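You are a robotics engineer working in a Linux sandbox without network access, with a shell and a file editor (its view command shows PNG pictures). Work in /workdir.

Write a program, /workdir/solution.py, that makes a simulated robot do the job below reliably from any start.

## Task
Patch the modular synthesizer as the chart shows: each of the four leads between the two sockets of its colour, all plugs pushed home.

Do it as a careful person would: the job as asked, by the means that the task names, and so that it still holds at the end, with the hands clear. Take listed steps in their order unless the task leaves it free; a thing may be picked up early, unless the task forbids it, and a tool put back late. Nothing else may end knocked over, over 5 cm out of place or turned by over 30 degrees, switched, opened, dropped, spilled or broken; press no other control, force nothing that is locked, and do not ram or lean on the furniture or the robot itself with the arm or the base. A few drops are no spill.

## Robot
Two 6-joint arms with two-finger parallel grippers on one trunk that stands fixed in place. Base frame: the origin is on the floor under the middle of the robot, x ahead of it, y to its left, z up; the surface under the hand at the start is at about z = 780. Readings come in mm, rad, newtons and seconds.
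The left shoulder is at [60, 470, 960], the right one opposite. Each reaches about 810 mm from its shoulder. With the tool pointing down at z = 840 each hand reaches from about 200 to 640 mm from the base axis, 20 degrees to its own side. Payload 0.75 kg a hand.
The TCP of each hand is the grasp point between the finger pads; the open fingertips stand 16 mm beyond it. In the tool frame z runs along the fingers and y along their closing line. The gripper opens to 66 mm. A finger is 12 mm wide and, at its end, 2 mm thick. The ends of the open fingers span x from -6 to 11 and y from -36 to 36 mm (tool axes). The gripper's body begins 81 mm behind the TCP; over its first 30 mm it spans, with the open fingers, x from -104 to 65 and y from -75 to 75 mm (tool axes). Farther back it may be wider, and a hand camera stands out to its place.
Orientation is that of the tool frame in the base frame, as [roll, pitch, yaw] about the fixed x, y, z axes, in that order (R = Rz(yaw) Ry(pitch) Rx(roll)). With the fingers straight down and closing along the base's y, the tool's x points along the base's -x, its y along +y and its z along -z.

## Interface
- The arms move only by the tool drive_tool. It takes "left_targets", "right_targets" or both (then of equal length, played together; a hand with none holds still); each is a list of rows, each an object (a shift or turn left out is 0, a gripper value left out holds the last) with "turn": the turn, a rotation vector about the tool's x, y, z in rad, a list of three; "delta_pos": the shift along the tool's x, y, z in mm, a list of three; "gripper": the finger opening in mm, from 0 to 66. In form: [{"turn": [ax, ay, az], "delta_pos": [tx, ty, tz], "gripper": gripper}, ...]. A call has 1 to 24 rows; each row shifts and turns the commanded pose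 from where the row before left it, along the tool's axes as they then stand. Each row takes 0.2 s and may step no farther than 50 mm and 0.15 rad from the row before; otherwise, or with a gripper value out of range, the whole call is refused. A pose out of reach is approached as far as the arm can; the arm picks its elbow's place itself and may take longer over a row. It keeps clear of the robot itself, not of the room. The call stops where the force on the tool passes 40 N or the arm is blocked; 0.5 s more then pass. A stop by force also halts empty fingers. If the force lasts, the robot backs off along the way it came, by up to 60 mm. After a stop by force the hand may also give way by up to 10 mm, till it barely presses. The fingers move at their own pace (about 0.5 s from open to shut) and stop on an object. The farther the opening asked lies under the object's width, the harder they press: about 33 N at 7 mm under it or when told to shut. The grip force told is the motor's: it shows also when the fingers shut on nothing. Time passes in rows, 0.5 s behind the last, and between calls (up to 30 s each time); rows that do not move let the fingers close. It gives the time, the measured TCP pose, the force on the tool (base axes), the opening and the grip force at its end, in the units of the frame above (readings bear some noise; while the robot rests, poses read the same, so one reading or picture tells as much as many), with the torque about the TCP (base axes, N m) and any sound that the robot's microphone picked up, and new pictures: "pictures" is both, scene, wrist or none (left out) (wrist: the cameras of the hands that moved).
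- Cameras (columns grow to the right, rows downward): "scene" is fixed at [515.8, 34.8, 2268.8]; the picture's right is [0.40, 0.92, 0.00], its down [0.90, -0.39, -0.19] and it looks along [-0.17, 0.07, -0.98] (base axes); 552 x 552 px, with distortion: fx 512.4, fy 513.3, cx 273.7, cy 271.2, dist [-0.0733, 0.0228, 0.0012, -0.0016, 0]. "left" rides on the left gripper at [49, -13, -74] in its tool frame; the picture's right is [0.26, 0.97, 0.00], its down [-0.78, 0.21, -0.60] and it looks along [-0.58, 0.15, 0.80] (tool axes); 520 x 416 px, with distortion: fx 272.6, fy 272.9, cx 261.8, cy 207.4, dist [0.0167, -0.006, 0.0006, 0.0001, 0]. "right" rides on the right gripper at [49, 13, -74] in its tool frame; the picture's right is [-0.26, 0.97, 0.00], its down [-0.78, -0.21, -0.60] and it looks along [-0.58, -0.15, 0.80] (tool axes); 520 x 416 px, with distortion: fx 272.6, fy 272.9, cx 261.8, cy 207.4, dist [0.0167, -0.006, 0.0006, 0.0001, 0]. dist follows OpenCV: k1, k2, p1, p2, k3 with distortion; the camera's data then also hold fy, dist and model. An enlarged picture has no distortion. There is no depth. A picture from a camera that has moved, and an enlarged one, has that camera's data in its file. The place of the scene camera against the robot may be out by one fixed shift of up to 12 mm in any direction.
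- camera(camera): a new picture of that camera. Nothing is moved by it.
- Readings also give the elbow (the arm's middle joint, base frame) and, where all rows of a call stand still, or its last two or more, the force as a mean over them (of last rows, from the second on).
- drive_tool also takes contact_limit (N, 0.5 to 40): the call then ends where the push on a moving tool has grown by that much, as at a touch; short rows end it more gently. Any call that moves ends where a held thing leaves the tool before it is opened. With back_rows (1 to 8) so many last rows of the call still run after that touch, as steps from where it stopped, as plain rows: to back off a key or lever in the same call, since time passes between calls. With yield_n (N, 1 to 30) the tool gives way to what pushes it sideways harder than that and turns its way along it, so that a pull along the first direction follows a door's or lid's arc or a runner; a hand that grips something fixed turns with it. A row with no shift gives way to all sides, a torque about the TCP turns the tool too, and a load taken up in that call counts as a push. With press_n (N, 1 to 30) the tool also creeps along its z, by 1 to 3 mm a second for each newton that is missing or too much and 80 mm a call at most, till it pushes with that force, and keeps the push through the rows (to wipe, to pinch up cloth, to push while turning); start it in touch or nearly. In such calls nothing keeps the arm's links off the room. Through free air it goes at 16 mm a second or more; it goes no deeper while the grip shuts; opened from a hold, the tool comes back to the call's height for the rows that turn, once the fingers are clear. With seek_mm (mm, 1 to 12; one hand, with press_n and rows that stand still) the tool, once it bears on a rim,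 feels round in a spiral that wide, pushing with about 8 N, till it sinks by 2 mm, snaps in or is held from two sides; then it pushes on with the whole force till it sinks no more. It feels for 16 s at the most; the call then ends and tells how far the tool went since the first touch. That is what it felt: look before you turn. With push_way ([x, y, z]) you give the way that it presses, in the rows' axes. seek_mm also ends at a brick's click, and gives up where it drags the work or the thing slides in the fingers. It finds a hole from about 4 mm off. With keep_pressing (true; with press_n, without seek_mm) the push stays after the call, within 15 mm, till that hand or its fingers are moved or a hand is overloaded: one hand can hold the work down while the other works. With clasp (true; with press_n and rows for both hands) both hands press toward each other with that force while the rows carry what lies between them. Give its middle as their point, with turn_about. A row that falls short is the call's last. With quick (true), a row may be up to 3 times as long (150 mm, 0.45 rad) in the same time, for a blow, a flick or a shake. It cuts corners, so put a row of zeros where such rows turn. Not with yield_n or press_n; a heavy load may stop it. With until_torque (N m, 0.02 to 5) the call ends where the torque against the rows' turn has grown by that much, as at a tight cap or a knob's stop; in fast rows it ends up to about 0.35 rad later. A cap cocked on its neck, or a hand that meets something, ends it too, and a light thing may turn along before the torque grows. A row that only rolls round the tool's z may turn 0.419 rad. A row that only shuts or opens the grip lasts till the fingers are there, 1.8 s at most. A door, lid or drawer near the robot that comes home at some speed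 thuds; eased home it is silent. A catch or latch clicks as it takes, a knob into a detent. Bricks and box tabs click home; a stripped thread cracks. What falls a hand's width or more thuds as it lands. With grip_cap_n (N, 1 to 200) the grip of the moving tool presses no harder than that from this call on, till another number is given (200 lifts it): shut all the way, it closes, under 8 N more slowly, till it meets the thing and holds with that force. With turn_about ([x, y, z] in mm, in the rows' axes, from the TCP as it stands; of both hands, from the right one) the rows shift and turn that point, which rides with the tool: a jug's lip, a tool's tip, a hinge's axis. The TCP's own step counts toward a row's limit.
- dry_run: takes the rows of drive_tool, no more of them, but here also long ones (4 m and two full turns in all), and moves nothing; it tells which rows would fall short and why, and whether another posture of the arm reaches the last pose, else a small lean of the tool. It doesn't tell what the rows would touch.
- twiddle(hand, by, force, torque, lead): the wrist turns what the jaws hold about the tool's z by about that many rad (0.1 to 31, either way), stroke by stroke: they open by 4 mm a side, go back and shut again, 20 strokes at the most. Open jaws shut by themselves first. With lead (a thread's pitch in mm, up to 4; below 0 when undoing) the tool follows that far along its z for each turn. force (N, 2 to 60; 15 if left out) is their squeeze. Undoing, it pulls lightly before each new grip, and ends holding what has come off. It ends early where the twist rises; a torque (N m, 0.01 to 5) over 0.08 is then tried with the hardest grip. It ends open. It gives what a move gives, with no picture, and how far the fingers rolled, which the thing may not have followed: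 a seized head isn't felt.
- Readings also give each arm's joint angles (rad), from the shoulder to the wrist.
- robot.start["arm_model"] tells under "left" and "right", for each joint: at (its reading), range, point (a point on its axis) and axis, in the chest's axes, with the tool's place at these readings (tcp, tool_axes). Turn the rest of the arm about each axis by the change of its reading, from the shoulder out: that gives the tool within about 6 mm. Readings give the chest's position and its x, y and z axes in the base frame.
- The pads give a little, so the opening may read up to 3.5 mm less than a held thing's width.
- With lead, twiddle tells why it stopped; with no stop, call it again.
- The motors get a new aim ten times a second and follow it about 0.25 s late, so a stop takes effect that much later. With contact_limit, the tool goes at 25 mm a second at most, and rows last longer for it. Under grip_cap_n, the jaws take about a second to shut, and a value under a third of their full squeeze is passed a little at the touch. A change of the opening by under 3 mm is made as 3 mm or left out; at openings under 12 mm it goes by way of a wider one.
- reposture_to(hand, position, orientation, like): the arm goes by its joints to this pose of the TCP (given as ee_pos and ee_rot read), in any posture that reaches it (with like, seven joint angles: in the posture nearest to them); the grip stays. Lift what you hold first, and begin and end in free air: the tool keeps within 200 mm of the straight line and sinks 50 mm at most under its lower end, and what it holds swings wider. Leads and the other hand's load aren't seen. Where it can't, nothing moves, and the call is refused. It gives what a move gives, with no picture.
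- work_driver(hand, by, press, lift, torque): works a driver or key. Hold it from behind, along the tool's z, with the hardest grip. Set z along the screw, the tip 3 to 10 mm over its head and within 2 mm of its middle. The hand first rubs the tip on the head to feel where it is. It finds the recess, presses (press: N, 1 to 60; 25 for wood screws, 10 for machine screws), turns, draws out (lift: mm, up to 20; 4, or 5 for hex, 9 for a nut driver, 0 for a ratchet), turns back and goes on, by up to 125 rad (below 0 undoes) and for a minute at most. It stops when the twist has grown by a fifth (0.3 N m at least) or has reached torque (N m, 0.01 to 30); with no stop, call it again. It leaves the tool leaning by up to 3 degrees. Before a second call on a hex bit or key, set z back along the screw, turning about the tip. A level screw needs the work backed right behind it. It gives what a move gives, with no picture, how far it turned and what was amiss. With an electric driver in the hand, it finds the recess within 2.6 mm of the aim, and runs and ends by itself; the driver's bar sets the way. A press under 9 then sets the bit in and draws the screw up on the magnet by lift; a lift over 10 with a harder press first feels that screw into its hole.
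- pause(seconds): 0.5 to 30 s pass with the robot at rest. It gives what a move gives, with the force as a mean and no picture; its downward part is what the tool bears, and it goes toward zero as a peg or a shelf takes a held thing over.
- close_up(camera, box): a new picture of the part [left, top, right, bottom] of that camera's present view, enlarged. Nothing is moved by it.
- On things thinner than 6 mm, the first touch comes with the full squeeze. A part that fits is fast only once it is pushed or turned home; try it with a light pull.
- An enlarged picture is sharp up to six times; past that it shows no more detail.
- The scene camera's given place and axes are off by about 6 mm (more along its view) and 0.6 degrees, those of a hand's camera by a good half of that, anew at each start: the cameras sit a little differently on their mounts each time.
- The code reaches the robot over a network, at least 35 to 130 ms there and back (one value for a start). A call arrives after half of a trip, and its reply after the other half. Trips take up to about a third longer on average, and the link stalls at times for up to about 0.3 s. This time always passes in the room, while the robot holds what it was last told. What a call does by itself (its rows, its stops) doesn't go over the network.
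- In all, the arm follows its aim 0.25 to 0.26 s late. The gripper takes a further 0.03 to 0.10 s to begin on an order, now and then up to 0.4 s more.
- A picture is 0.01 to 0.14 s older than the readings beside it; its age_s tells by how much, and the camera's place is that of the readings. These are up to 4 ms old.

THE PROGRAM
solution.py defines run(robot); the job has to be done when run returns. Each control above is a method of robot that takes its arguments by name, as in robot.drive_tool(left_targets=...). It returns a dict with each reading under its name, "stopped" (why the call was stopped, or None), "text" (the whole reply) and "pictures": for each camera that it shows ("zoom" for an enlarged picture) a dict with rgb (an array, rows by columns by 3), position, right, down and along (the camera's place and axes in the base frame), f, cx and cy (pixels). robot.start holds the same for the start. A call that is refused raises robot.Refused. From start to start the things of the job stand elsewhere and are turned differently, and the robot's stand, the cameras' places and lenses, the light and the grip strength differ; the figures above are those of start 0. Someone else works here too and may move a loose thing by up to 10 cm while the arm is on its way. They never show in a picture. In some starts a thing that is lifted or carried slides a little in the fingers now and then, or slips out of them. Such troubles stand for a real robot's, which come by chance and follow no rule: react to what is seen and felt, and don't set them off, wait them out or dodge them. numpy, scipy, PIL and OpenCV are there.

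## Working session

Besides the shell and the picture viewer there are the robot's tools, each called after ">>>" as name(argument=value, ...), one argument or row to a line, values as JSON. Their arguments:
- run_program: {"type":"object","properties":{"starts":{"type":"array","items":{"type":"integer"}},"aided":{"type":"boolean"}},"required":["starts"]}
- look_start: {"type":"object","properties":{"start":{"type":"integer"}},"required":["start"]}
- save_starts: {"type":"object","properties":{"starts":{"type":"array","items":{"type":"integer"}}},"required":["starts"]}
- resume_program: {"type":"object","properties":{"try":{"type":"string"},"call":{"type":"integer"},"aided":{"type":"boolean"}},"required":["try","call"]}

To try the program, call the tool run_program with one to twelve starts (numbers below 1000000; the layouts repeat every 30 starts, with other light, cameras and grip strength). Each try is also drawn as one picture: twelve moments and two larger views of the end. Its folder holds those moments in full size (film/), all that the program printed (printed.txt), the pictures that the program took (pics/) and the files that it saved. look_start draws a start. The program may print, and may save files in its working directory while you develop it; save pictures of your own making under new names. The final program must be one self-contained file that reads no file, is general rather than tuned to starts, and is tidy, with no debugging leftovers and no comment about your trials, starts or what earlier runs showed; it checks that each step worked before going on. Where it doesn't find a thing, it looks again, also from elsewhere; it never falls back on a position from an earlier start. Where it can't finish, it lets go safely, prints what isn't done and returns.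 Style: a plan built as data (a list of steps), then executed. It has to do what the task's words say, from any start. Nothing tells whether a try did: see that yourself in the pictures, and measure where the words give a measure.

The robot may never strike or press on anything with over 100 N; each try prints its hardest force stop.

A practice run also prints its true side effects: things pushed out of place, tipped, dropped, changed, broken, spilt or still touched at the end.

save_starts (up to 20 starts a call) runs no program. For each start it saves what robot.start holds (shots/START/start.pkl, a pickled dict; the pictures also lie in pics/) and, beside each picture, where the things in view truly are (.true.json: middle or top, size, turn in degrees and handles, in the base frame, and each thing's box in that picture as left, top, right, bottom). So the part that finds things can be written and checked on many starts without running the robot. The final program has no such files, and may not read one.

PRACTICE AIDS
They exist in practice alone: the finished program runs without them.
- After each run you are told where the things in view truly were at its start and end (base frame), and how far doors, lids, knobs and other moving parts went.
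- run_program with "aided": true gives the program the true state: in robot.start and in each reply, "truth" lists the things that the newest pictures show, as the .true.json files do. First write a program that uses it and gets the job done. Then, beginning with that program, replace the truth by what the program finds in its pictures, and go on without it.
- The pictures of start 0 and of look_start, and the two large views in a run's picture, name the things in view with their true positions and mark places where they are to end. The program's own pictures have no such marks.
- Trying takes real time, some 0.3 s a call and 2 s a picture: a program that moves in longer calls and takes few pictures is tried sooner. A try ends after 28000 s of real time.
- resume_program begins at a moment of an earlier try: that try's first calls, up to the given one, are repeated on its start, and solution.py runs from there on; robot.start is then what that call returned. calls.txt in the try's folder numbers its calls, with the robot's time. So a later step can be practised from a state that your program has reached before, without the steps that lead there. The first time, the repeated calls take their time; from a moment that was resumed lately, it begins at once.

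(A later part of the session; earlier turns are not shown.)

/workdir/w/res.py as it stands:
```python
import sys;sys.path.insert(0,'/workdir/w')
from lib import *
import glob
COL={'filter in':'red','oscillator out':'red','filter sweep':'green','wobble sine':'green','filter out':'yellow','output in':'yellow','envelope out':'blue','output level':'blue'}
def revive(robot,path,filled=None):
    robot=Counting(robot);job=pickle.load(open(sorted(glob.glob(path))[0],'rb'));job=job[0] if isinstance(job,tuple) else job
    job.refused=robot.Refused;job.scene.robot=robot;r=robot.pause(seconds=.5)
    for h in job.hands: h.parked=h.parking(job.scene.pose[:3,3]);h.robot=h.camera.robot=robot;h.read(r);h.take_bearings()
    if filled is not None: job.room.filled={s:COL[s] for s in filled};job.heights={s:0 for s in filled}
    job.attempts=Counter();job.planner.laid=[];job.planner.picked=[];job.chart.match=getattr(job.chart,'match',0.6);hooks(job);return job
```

>>> resume_program(
  try="045_start159",
  call=44,
)

```text
start 159: the program ran to its end; ended at 181 s after 45 calls; force stops 0; side effects: none; picture: runs/046_start159/film.png
truly, at the start (base frame, mm): red patch lead middle [358.0, 276.0, 784.0]; red patch plug middle [304.0, 191.0, 785.0], turned 156.0 degrees; red patch plug middle [346.0, 179.0, 785.0], turned 162.0 degrees; green patch lead middle [419.0, 281.0, 784.0]; green patch plug middle [404.0, 188.0, 785.0], turned 10.0 degrees; green patch plug middle [448.0, 183.0, 785.0], turned 8.0 degrees; yellow patch lead middle [333.0, -371.0, 783.0]; yellow patch plug middle [298.0, -278.0, 785.0], turned -164.0 degrees; yellow patch plug middle [342.0, -272.0, 785.0], turned -161.0 degrees; blue patch lead middle [419.0, -371.0, 783.0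]; blue patch plug middle [387.0, -278.0, 785.0], turned -164.0 degrees; blue patch plug middle [431.0, -273.0, 785.0], turned -155.0 degrees; output knob middle [372.0, -150.0, 838.0], turned to -0.0 degrees (shut -135.0, open 135.0); wobble knob middle [371.0, 86.0, 838.0], turned to -0.0 degrees (shut -135.0, open 135.0); envelope knob middle [372.0, -91.0, 838.0], turned to -0.0 degrees (shut -135.0, open 135.0); oscillator knob middle [371.0, 27.0, 838.0], turned to -0.0 degrees (shut -135.0, open 135.0)
truly, at the end (base frame, mm): red patch lead middle [358.0, 276.0, 784.0]; red patch plug middle [304.0, 191.0, 785.0], turned 156.0 degrees; red patch plug middle [346.0, 179.0, 785.0], turned 162.0 degrees; green patch lead middle [419.0, 281.0, 784.0]; green patch plug middle [404.0, 188.0, 785.0], turned 10.0 degrees; green patch plug middle [448.0, 183.0, 785.0], turned 8.0 degrees; yellow patch lead middle [333.0, -371.0, 783.0]; yellow patch plug middle [298.0, -278.0, 785.0], turned -164.0 degrees; yellow patch plug middle [342.0, -272.0, 785.0], turned -161.0 degrees; blue patch lead middle [419.0, -371.0, 783.0]; blue patch plug middle [387.0, -278.0, 785.0], turned -164.0 degrees; blue patch plug middle [431.0, -273.0, 785.0], turned -155.0 degrees; wobble knob middle [371.0, 86.0, 838.0], turned to -0.0 degrees (shut -135.0, open 135.0)
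truly, parts that move: output knob turns from -135 (shut) to 135 (open) degrees: -0 at the start, -0 to -0 on the way, -0 at the end; wobble knob turns from -135 (shut) to 135 (open) degrees: -0 at the start, -0 to -0 on the way, -0 at the end; envelope knob turns from -135 (shut) to 135 (open) degrees: -0 at the start, -0 to -0 on the way, -0 at the end; oscillator knob turns from -135 (shut) to 135 (open) degrees: -0 at the start, -0 to -0 on the way, -0 at the end; drums channel fader slides from 0 (shut) to 72 (open) mm: 0 at the start, 0 to 0 on the way, 0 at the end; filter knob turns from -135 (shut) to 135 (open) degrees: -0 at the start, -0 to -0 on the way, -0 at the end; step one button slides from 0 (shut) to 3 (open) mm: -0 at the start, -0 to -0 on the way, -0 at the end; step two button slides from 0 (shut) to 3 (open) mm: -0 at the start, -0 to -0 on the way, -0 at the end
```

```bash
cd /workdir; ls; ls runs | tail -20; wc -l src/*.py; ls runs/046_start159 runs/046_start159/fits | head -50
```

```text
pics
runs
shots
solution.py
src
start0
w
038_start8
039_start12
039_start13
039_start17
039_start18
039_start19
039_start35
039_start39
039_start44
045_start122
045_start134
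045_start159
045_start34
045_start38
045_start44
045_start47
045_start64
045_start67
045_start99
046_start159
   195 src/a_geom.py
   138 src/b_panel.py
   288 src/c_hand.py
   243 src/d_plug.py
   153 src/e_room.py
   411 src/f_plan.py
   635 src/g_job.py
  2063 total
runs/046_start159:
calls.txt
film
film.png
fits
log.txt
pics
printed.txt
solution.py

runs/046_start159/fits:
001.png
002.png
003.png
004.png
005.png
006.png
007.png
008.png
009.png
009.tr
010.png
010.tr
011.png
012.png
013.png
014.png
015.png
015.tr
016.png
016.tr
017.png
018.png
019.png
020.png
021.png
021.tr
022.png
022.tr
023.png
024.png
025.png
026.png
027.png
027.tr
028.png
028.tr
```

```bash
cd /workdir; cat solution.py | tail -60; cat runs/046_start159/log.txt | cut -c1-300 | tail -60; cat runs/046_start159/printed.txt | tail -30
```

```text
import sys;sys.path.insert(0,'/workdir/w')
from res import *
def run(robot):
    eye=np.array(View(robot.camera(camera='scene')['pictures']['scene']).pose[:3,3])
    path=min([('/workdir/runs/045_start159/job0044.pkl',(-19,382)),('/workdir/runs/045_start134/job0043.pkl',(125,276)),('/workdir/runs/045_start67/job0061.pkl',(133,166))],key=lambda o:np.linalg.norm(eye[:2]-o[1]))[0]
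    robot.start['pictures']={}
    job=revive(robot,path);STATE['dump']=1
    for c in COLOURS: job.find_plugs(c,2,False)
    job.park()
  fit 1 sightlines red [-211.5  317.6  -49.2] [ 0.82 -0.51 -0.24] moved [-2.17  2.7  -1.32] 7.3 deg [0.12]
  fit 2 sightlines red [-225.2  322.   -46. ] [-0.66 -0.69 -0.29] moved [-0.2  -2.91  0.27] 1.3 deg [0.3]
  fit 3 sightlines red [-266.9  323.   -47.5] [ 0.73 -0.68 -0.08] moved [-0.1   4.87 -0.5 ] 16.2 deg [0.12]
  fit 4 sightlines red [-245.1  321.1  -47.7] [ 0.8   0.54 -0.26] moved [-0.13 -0.79  0.03] 1.3 deg [0.18]
  fit 5 sightlines red [-213.8   16.4  -46.1] [ 0.81 -0.42  0.41] moved [ 0.38  1.11 -0.05] 1.8 deg [1.]
  fit 6 sightlines red [-224.8  -25.9  -47.7] [ 0.92 -0.27 -0.29] moved [ 0.5   1.23 -0.04] 1.6 deg [1.]
  fit 7 find red [-213.    17.   -46.3] [ 0.93 -0.36  0.03] moved [ 1.05  0.12 -1.39] 24.9 deg [0.87 1.   1.  ]
  fit 8 find red [-224.3  -25.6  -46.8] [ 0.93 -0.36  0.05] moved [ 0.37 -1.74 -1.35] 7.5 deg [0.94 1.   0.98]
  trace 9 red 69
  trace 10 red 71
  caught None 69 120.0 208.0
  caught None 71 117.0 168.0
  fit 11 sightlines green [-216.8  117.8  -46.9] [ 0.98  0.12 -0.15] moved [ 0.14 -0.57  0.12] 0.6 deg [0.96]
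  fit 12 sightlines green [-221.9   73.4  -46.9] [ 0.86  0.24 -0.45] moved [ 0.01 -0.7   0.09] 2.2 deg [0.86]
  fit 13 find green [-217.2  117.7  -45.3] [1.   0.07 0.01] moved [ 0.96 -0.57 -1.3 ] 10.5 deg [0.9  0.94 0.99]
  fit 14 find green [-222.9   73.3  -45.6] [0.99 0.13 0.  ] moved [ 0.32  0.09 -0.13] 4.5 deg [0.9  0.94 0.96]
  trace 15 green 44
  trace 16 green 68
  caught None 44 64.0 125.0
  caught None 68 60.0 60.0
  fit 17 sightlines yellow [243.4  10.2 -47.3] [-0.97 -0.08 -0.24] moved [-0.09  0.6  -0.28] 0.5 deg [0.89]
  fit 18 sightlines yellow [249.3 -33.5 -47.3] [-0.7   0.02 -0.71] moved [-0.03  0.58 -0.26] 0.8 deg [0.95]
  fit 19 find yellow [247.3 -34.1 -43.9] [-0.99 -0.13 -0.03] moved [ 0.17 -0.51  0.99] 17.2 deg [0.97 1.   0.93]
  fit 20 find yellow [241.6   9.5 -43.8] [-0.99 -0.14  0.01] moved [-0.07  1.14  0.18] 7.0 deg [0.97 1.   0.94]
  trace 21 yellow 68
  trace 22 yellow 68
  caught None 68 160.0 184.0
  caught None 68 156.0 224.0
  fit 23 sightlines blue [244.  100.1 -47.1] [-0.95 -0.16  0.26] moved [ 0.17  0.34 -0.1 ] 2.0 deg [1.]
  fit 24 sightlines blue [248.8  56.1 -47. ] [-0.98 -0.12  0.12] moved [ 0.12  0.1  -0.01] 0.6 deg [1.]
  fit 25 find blue [242.4  99.1 -42.6] [-0.99 -0.1   0.  ] moved [ 0.54  1.7  -0.97] 16.0 deg [0.87 1.   0.99]
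  fit 26 find blue [246.8  55.5 -42.7] [-1.   -0.1  -0.01] moved [ 0.64  1.77 -1.09] 16.6 deg [1.   0.99 1.  ]
  trace 27 blue 68
  trace 28 blue 68
  caught None 68 76.0 132.0
  caught None 68 76.0 92.0
```

```bash
cd /workdir; cat src/a_geom.py src/b_panel.py
```

```text
import contextlib
import copy
import functools
import itertools
import math
import operator
from collections import Counter, namedtuple

import cv2
import numpy as np
from scipy.optimize import least_squares
from scipy.spatial import cKDTree
from scipy.spatial.transform import Rotation

# All lengths are in mm. Poses are 4 x 4 matrices.
UP = np.array([0.0, 0.0, 1.0])
# Options are tuples that begin with their cost, or their score.
cost_of = score_of = operator.itemgetter(0)


# ---------------------------------------------------------------- geometry

def unit(v):
    v = np.asarray(v, float)
    return v / np.linalg.norm(v, axis=-1, keepdims=True)


def pose(rotation=None, position=(0, 0, 0)):
    T = np.eye(4)
    if rotation is not None:
        T[:3, :3] = rotation
    T[:3, 3] = position
    return T


def spin(vector):
    return cv2.Rodrigues(np.asarray(vector, float))[0]


def spin_of(rotation):
    return Rotation.from_matrix(rotation).as_rotvec()


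def inverse(T):
    return pose(T[:3, :3].T, -T[:3, :3].T @ T[:3, 3])


def place(T, points):
    return np.asarray(points, float) @ T[:3, :3].T + T[:3, 3]


def shifted(T, by):
    return pose(T[:3, :3], T[:3, 3] + by)


def nudged(T, step):
    """T moved by a shift (step[:3]) and a turn about its own origin (step[3:]), in world axes."""
    return pose(spin(step[3:]) @ T[:3, :3], T[:3, 3] + step[:3])


def gap(A, B):
    """The step that takes pose A to pose B."""
    return np.r_[B[:3, 3] - A[:3, 3], spin_of(B[:3, :3] @ A[:3, :3].T)]


def axes(z, x):
    z = unit(z)
    x = unit(np.asarray(x, float) - z * np.dot(x, z))
    return np.stack([x, np.cross(z, x), z], 1)


def heading(angle):
    return np.array([np.cos(angle), np.sin(angle), 0.0])


def slope(azimuth, dip):
    return heading(azimuth) * np.cos(dip) - UP * np.sin(dip)


def bearing(way):
    return np.arctan2(way[1], way[0])


def angle_between(a, b):
    return float(np.arccos(np.clip(np.dot(unit(a), unit(b)), -1, 1)))


def from_box(points, low, high):
    """How far points are outside a box (below 0: inside)."""
    out = np.maximum(np.asarray(low) - points, points - high)
    return np.linalg.norm(np.maximum(out, 0), axis=-1) + np.minimum(out.max(-1), 0)


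class View:
    """A picture, its lens and the pose of its camera."""

    def __init__(self, picture):
        self.rgb = np.ascontiguousarray(picture["rgb"])
        self.focal = np.array([picture["f"], picture.get("fy", picture["f"])], float)
        self.centre = np.array([picture["cx"], picture["cy"]], float)
        self.dist = np.array(picture.get("dist", np.zeros(5)), float)
        self.size = np.array(self.rgb.shape[1::-1])
        self.pose = pose(axes(picture["along"], picture["right"]), picture["position"])
        # How far things may seem shifted in this view, and how far a fit found them to be.
        self.doubt, self.offset = 1.5, np.zeros(3)
        # The tools' poses and openings at the time, where fingers may hide something.
        self.fingers = []

    def project(self, points, camera=None):
        q = place(inverse(self.pose if camera is None else camera), points)
        depth = np.maximum(q[..., 2], 1.0)
        x, y = np.clip(q[..., 0] / depth, -3, 3), np.clip(q[..., 1] / depth, -3, 3)
        k1, k2, p1, p2, _ = self.dist
        r2 = np.minimum(x * x + y * y, 2.0)
        s = 1 + r2 * (k1 + k2 * r2)
        flat = np.stack([x * s + 2 * p1 * x * y + p2 * (r2 + 2 * x * x),
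                         y * s + 2 * p2 * x * y + p1 * (r2 + 2 * y * y)], -1)
        return np.where(q[..., 2:] > 1.0, flat * self.focal + self.centre, -1e4)

    def ray(self, pixels):
        matrix = np.array([[self.focal[0], 0, self.centre[0]], [0, self.focal[1], self.centre[1]], [0, 0, 1]])
        flat = cv2.undistortPoints(np.asarray(pixels, float).reshape(-1, 1, 2), matrix, self.dist).reshape(np.shape(pixels))
        return unit(np.insert(flat, 2, 1, axis=-1)) @ self.pose[:3, :3].T

    def holds(self, pixels, margin=0):
        return np.all((pixels >= margin) & (pixels <= self.size - 1 - margin), -1)

    def sample(self, image, pixels):
        pixels = np.asarray(pixels, np.float32)
        return cv2.remap(image, pixels[..., 0], pixels[..., 1], cv2.INTER_LINEAR, borderMode=cv2.BORDER_REPLICATE)

    def flatten(self, image, frame, us, vs):
        """The image as it lies on the xy plane of a frame, and which part of that is in view."""
        u, v = np.meshgrid(us, vs)
        pixels = self.project(place(frame, np.stack([u, v, 0 * u], -1)))
        return self.sample(image, pixels), self.holds(pixels)

    def search(self, image, face, step, frames, reach):
        """Where a flat face, drawn with pixels of a given size, fits best on the planes of the frames: (score, pose)."""
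        us, vs = (np.arange(-half, half, step) for half in reach)
        best = (-1, None)
        for frame in frames:
            flat, _ = self.flatten(image, frame, us, vs)
            _, score, _, (i, j) = cv2.minMaxLoc(cv2.matchTemplate(flat, face, cv2.TM_CCOEFF_NORMED))
            if score > best[0]:
                middle = np.array([us[i], vs[j]]) + step * (np.array(face.shape[::-1]) - 1) / 2
                best = (score, frame @ pose(position=(*middle, 0)))
        return best

    def grey(self):
        return cv2.cvtColor(self.rgb, cv2.COLOR_RGB2GRAY).astype(np.float32)


class Chain:
    """The kinematics of one arm, from the model that the robot gives."""

    def __init__(self, model, chest):
        self.moving = [j for j, (low, high) in enumerate(model["range"]) if high > low]
        self.axes = unit(np.array(model["axis"])[self.moving] @ chest[:3, :3].T)
        self.points = place(chest, np.array(model["point"])[self.moving])
        self.rest = np.array(model["at"])[self.moving]
        self.limits = np.array(model["range"])[self.moving]
        x, _, z = model["tool_axes"]
        self.tool = chest @ pose(axes(z, x), model["tcp"])
        self.shoulder = self.points[1]
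        self.wrist = (self.tool[:3, 3] - self.points[4]) @ self.tool[:3, 2]

    def slack(self, q):
        """How far the joints are from the nearest end of their ranges."""
        return np.minimum(q - self.limits[:, 0], self.limits[:, 1] - q).min()

    def forward(self, q):
        """The tool's pose, the Jacobian and a point on each joint's axis."""
        R, t = np.eye(3), np.zeros(3)
        ways, points = np.empty((6, 3)), np.empty((6, 3))
        for j in range(6):
            ways[j], points[j] = R @ self.axes[j], R @ self.points[j] + t
            R = R @ spin(self.axes[j] * (q[j] - self.rest[j]))
            t = points[j] - R @ self.points[j]
        T = pose(R, t) @ self.tool
        return T, np.vstack([np.cross(ways, T[:3, 3] - points).T, ways.T]), points

    def solve(self, target, q):
        """The joint angles nearest to q that reach the target, or None."""
        q = np.array(q, float)
        weight = np.array([1, 1, 1, 200, 200, 200.0])
        for _ in range(40):
            T, J, _ = self.forward(q)
            miss = gap(T, target) * weight
            if np.abs(miss).max() < 0.02:
                return q
            J = J * weight[:, None]
            step = np.linalg.solve(J.T @ J + 4 * np.eye(6), J.T @ miss)
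            q = np.clip(q + step * min(1, 0.4 / np.abs(step).max()), *self.limits.T)
        return None


# ---------------------------------------------------------------- the synthesizer's panel
# Panel axes: x along the row of modules, y toward the knobs, z up; origin in the middle of its face.

DESK = 780.0
MODULE = 59.0
CASE = np.array([162.0, 67.0])
PANEL_HEIGHT = 50.0
SOCKETS = {
    "wobble sine": (-132, -12), "wobble square": (-104, -40),
    "oscillator pitch": (-73, -12), "oscillator out": (-45, -40),
    "filter in": (-14, -12), "filter sweep": (-14, -42), "filter out": (15, -27),
    "envelope gate": (45, -12), "envelope out": (73, -40),
    "output in": (104, -12), "output level": (132, -40),
}
KNOBS = [(MODULE * m, 40.0) for m in range(-2, 3)]
SCREWS = [(MODULE * m + u, v) for m in range(-2, 3) for u in (-23, 23) for v in (-58.5, 58.5)]


def facing_robot(height):
    """Level frames over the middle of the desk, for all the ways in which a thing may face the robot."""
    return [pose(spin(UP * angle), (430, 0, height)) for angle in np.radians(np.arange(-150, -29, 3))]


class Panel:
    """Where the panel is, what it looks like, and where a camera that sees it must be."""

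    SCALE = 3
    PATCH = 16
    US = np.arange(-180, 180.1, 1 / SCALE)
    VS = np.arange(-95, 95.1, 1 / SCALE)

    def __init__(self):
        self.pose = None
        u, v = np.meshgrid(self.US, self.VS)
        self.face = np.full(u.shape, 70, np.float32)
        self.face[(abs(abs(u) - MODULE) < 29) & (abs(v) < 62)] = 210
        for centres, radius, shade in ((SCREWS, 2.1, 155), (SOCKETS.values(), 4.3, 190),
                                       (SOCKETS.values(), 2.2, 25), (KNOBS, 9.5, 40), (KNOBS[::2], 7.0, 220)):
            for a, b in centres:
                self.face[np.hypot(u - a, v - b) < radius] = shade
        self.face = cv2.GaussianBlur(self.face, (0, 0), 1.0)
        self.marks = np.array(SCREWS + list(SOCKETS.values()), float)

    def socket(self, name):
        return place(self.pose, [*SOCKETS[name], 0.5])

    def search(self, view):
        """The best fit of the striped face over the desk in a wide picture: (score, pose)."""
        face = cv2.resize(self.face, None, fx=1 / (3 * self.SCALE), fy=1 / (3 * self.SCALE),
                          interpolation=cv2.INTER_AREA)[11:-11, 11:-11]
        return view.search(view.grey(), face, 3, facing_robot(DESK + PANEL_HEIGHT), (600, 600))

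    def matches(self, view, grey, reach):
        """Marks of the face, and the places on the panel's plane at which the view shows them."""
        flat, inside = view.flatten(grey, self.pose, self.US, self.VS)
        h, r = self.PATCH, int(reach * self.SCALE)
        found = []
        for mark in self.marks:
            i, j = np.round((mark - (self.US[0], self.VS[0])) * self.SCALE).astype(int)
            if not inside[j - r:j + r + 1, i - r:i + r + 1].any():
                continue
            score = cv2.matchTemplate(flat[j - h - r:j + h + r + 1, i - h - r:i + h + r + 1],
                                      self.face[j - h:j + h + 1, i - h:i + h + 1], cv2.TM_CCOEFF_NORMED)
            _, top, _, (a, b) = cv2.minMaxLoc(score)
            ci, cj = i + a - r, j + b - r
            if top < 0.6 or not (0 < a < 2 * r and 0 < b < 2 * r) or not inside[cj - h:cj + h + 1, ci - h:ci + h + 1].all():
                continue
            s = score[b - 1:b + 2, a - 1:a + 2].astype(float)
            twist = (s[0, 0] + s[2, 2] - s[0, 2] - s[2, 0]) / 4
            curve = np.array([[s[1, 0] + s[1, 2] - 2 * s[1, 1], twist], [twist, s[0, 1] + s[2, 1] - 2 * s[1, 1]]])
            if np.linalg.eigvalsh(curve).max() > -0.002:
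                continue
            fine = -np.linalg.solve(curve, [(s[1, 2] - s[1, 0]) / 2, (s[2, 1] - s[0, 1]) / 2])
            found.append((mark, mark + (np.array([a, b]) - r + np.clip(fine, -1, 1)) / self.SCALE))
        return np.array(found).reshape(-1, 2, 2)

    def locate(self, views, reach=20, doubt=(15, 15, 15, 0.08, 0.08, 0.08)):
        """Corrects the pose of the camera that took these views; returns the number of marks that agree, or 0."""
        guess = views[0].pose
        greys = [view.grey() for view in views]
        step, count = np.zeros(6), 0
        for reach in (reach, min(reach, 5), 2):
            pairs = [self.matches(view, grey, reach) for view, grey in zip(views, greys)]
            owner = np.concatenate([np.full(len(p), k) for k, p in enumerate(pairs)])
            pairs = np.concatenate(pairs)
            count = 0
            if len(pairs) < 8:
                break
            _, keep = cv2.findHomography(pairs[:, 0], pairs[:, 1], cv2.RANSAC, 0.4 + 0.05 * reach)
            if keep is None or keep.sum() < 8:
                break
            keep = keep.ravel() > 0
            points = place(self.pose, np.pad(pairs[keep], ((0, 0), (0, 0), (0, 1))))
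            groups = [(view, points[owner[keep] == k, 0], view.project(points[owner[keep] == k, 1]))
                      for k, view in enumerate(views)]

            def misses(x):
                camera = nudged(guess, x)
                return np.concatenate([(v.project(marks, camera) - seen).ravel() / 0.3 for v, marks, seen in groups]
                                      + [x / doubt])

            fit = least_squares(misses, step, loss="soft_l1", x_scale=doubt)
            step = fit.x
            count = int((np.linalg.norm(fit.fun[:-6].reshape(-1, 2), axis=1) < 3).sum())
            for view in views:
                view.pose = nudged(guess, step)
        if count < 8:
            for view in views:
                view.pose = guess
            return 0
        return count

    def locate_roughly(self, view):
        """The same for a camera whose pose may be far out: tries guesses all round it, and keeps the best."""
        given, found = view.pose, []
        for x, y in itertools.product((0, -22, 22), repeat=2):
            view.pose = shifted(given, (x, y, 0))
            found.append((self.locate([view], 18), view.pose))
        view.pose = max(found, key=score_of)[1]

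    def learn(self, views):
        """Takes the face, lettering included, from located views, and picks marks on it."""
        total, weight = np.zeros_like(self.face), np.zeros_like(self.face)
        for view in views:
            flat, inside = view.flatten(view.grey(), self.pose, self.US, self.VS)
            share = cv2.distanceTransform(inside.astype(np.uint8), cv2.DIST_L2, 3).clip(0, 60)
            total += flat * share
            weight += share
        self.face = np.where(weight > 0, total / np.maximum(weight, 1e-6), self.face).astype(np.float32)
        u, v = np.meshgrid(self.US, self.VS)
        allowed = (abs(u) < 142) & (v > -56) & (v < 18) & (weight > 0)
        for a, b in self.marks:
            allowed &= np.hypot(u - a, v - b) > 7
        corners = cv2.goodFeaturesToTrack(self.face, 120, 0.08, 5 * self.SCALE, mask=allowed.astype(np.uint8),
                                          blockSize=5 * self.SCALE)
        self.marks = np.vstack([self.marks, corners.reshape(-1, 2) / self.SCALE + (self.US[0], self.VS[0])])
```

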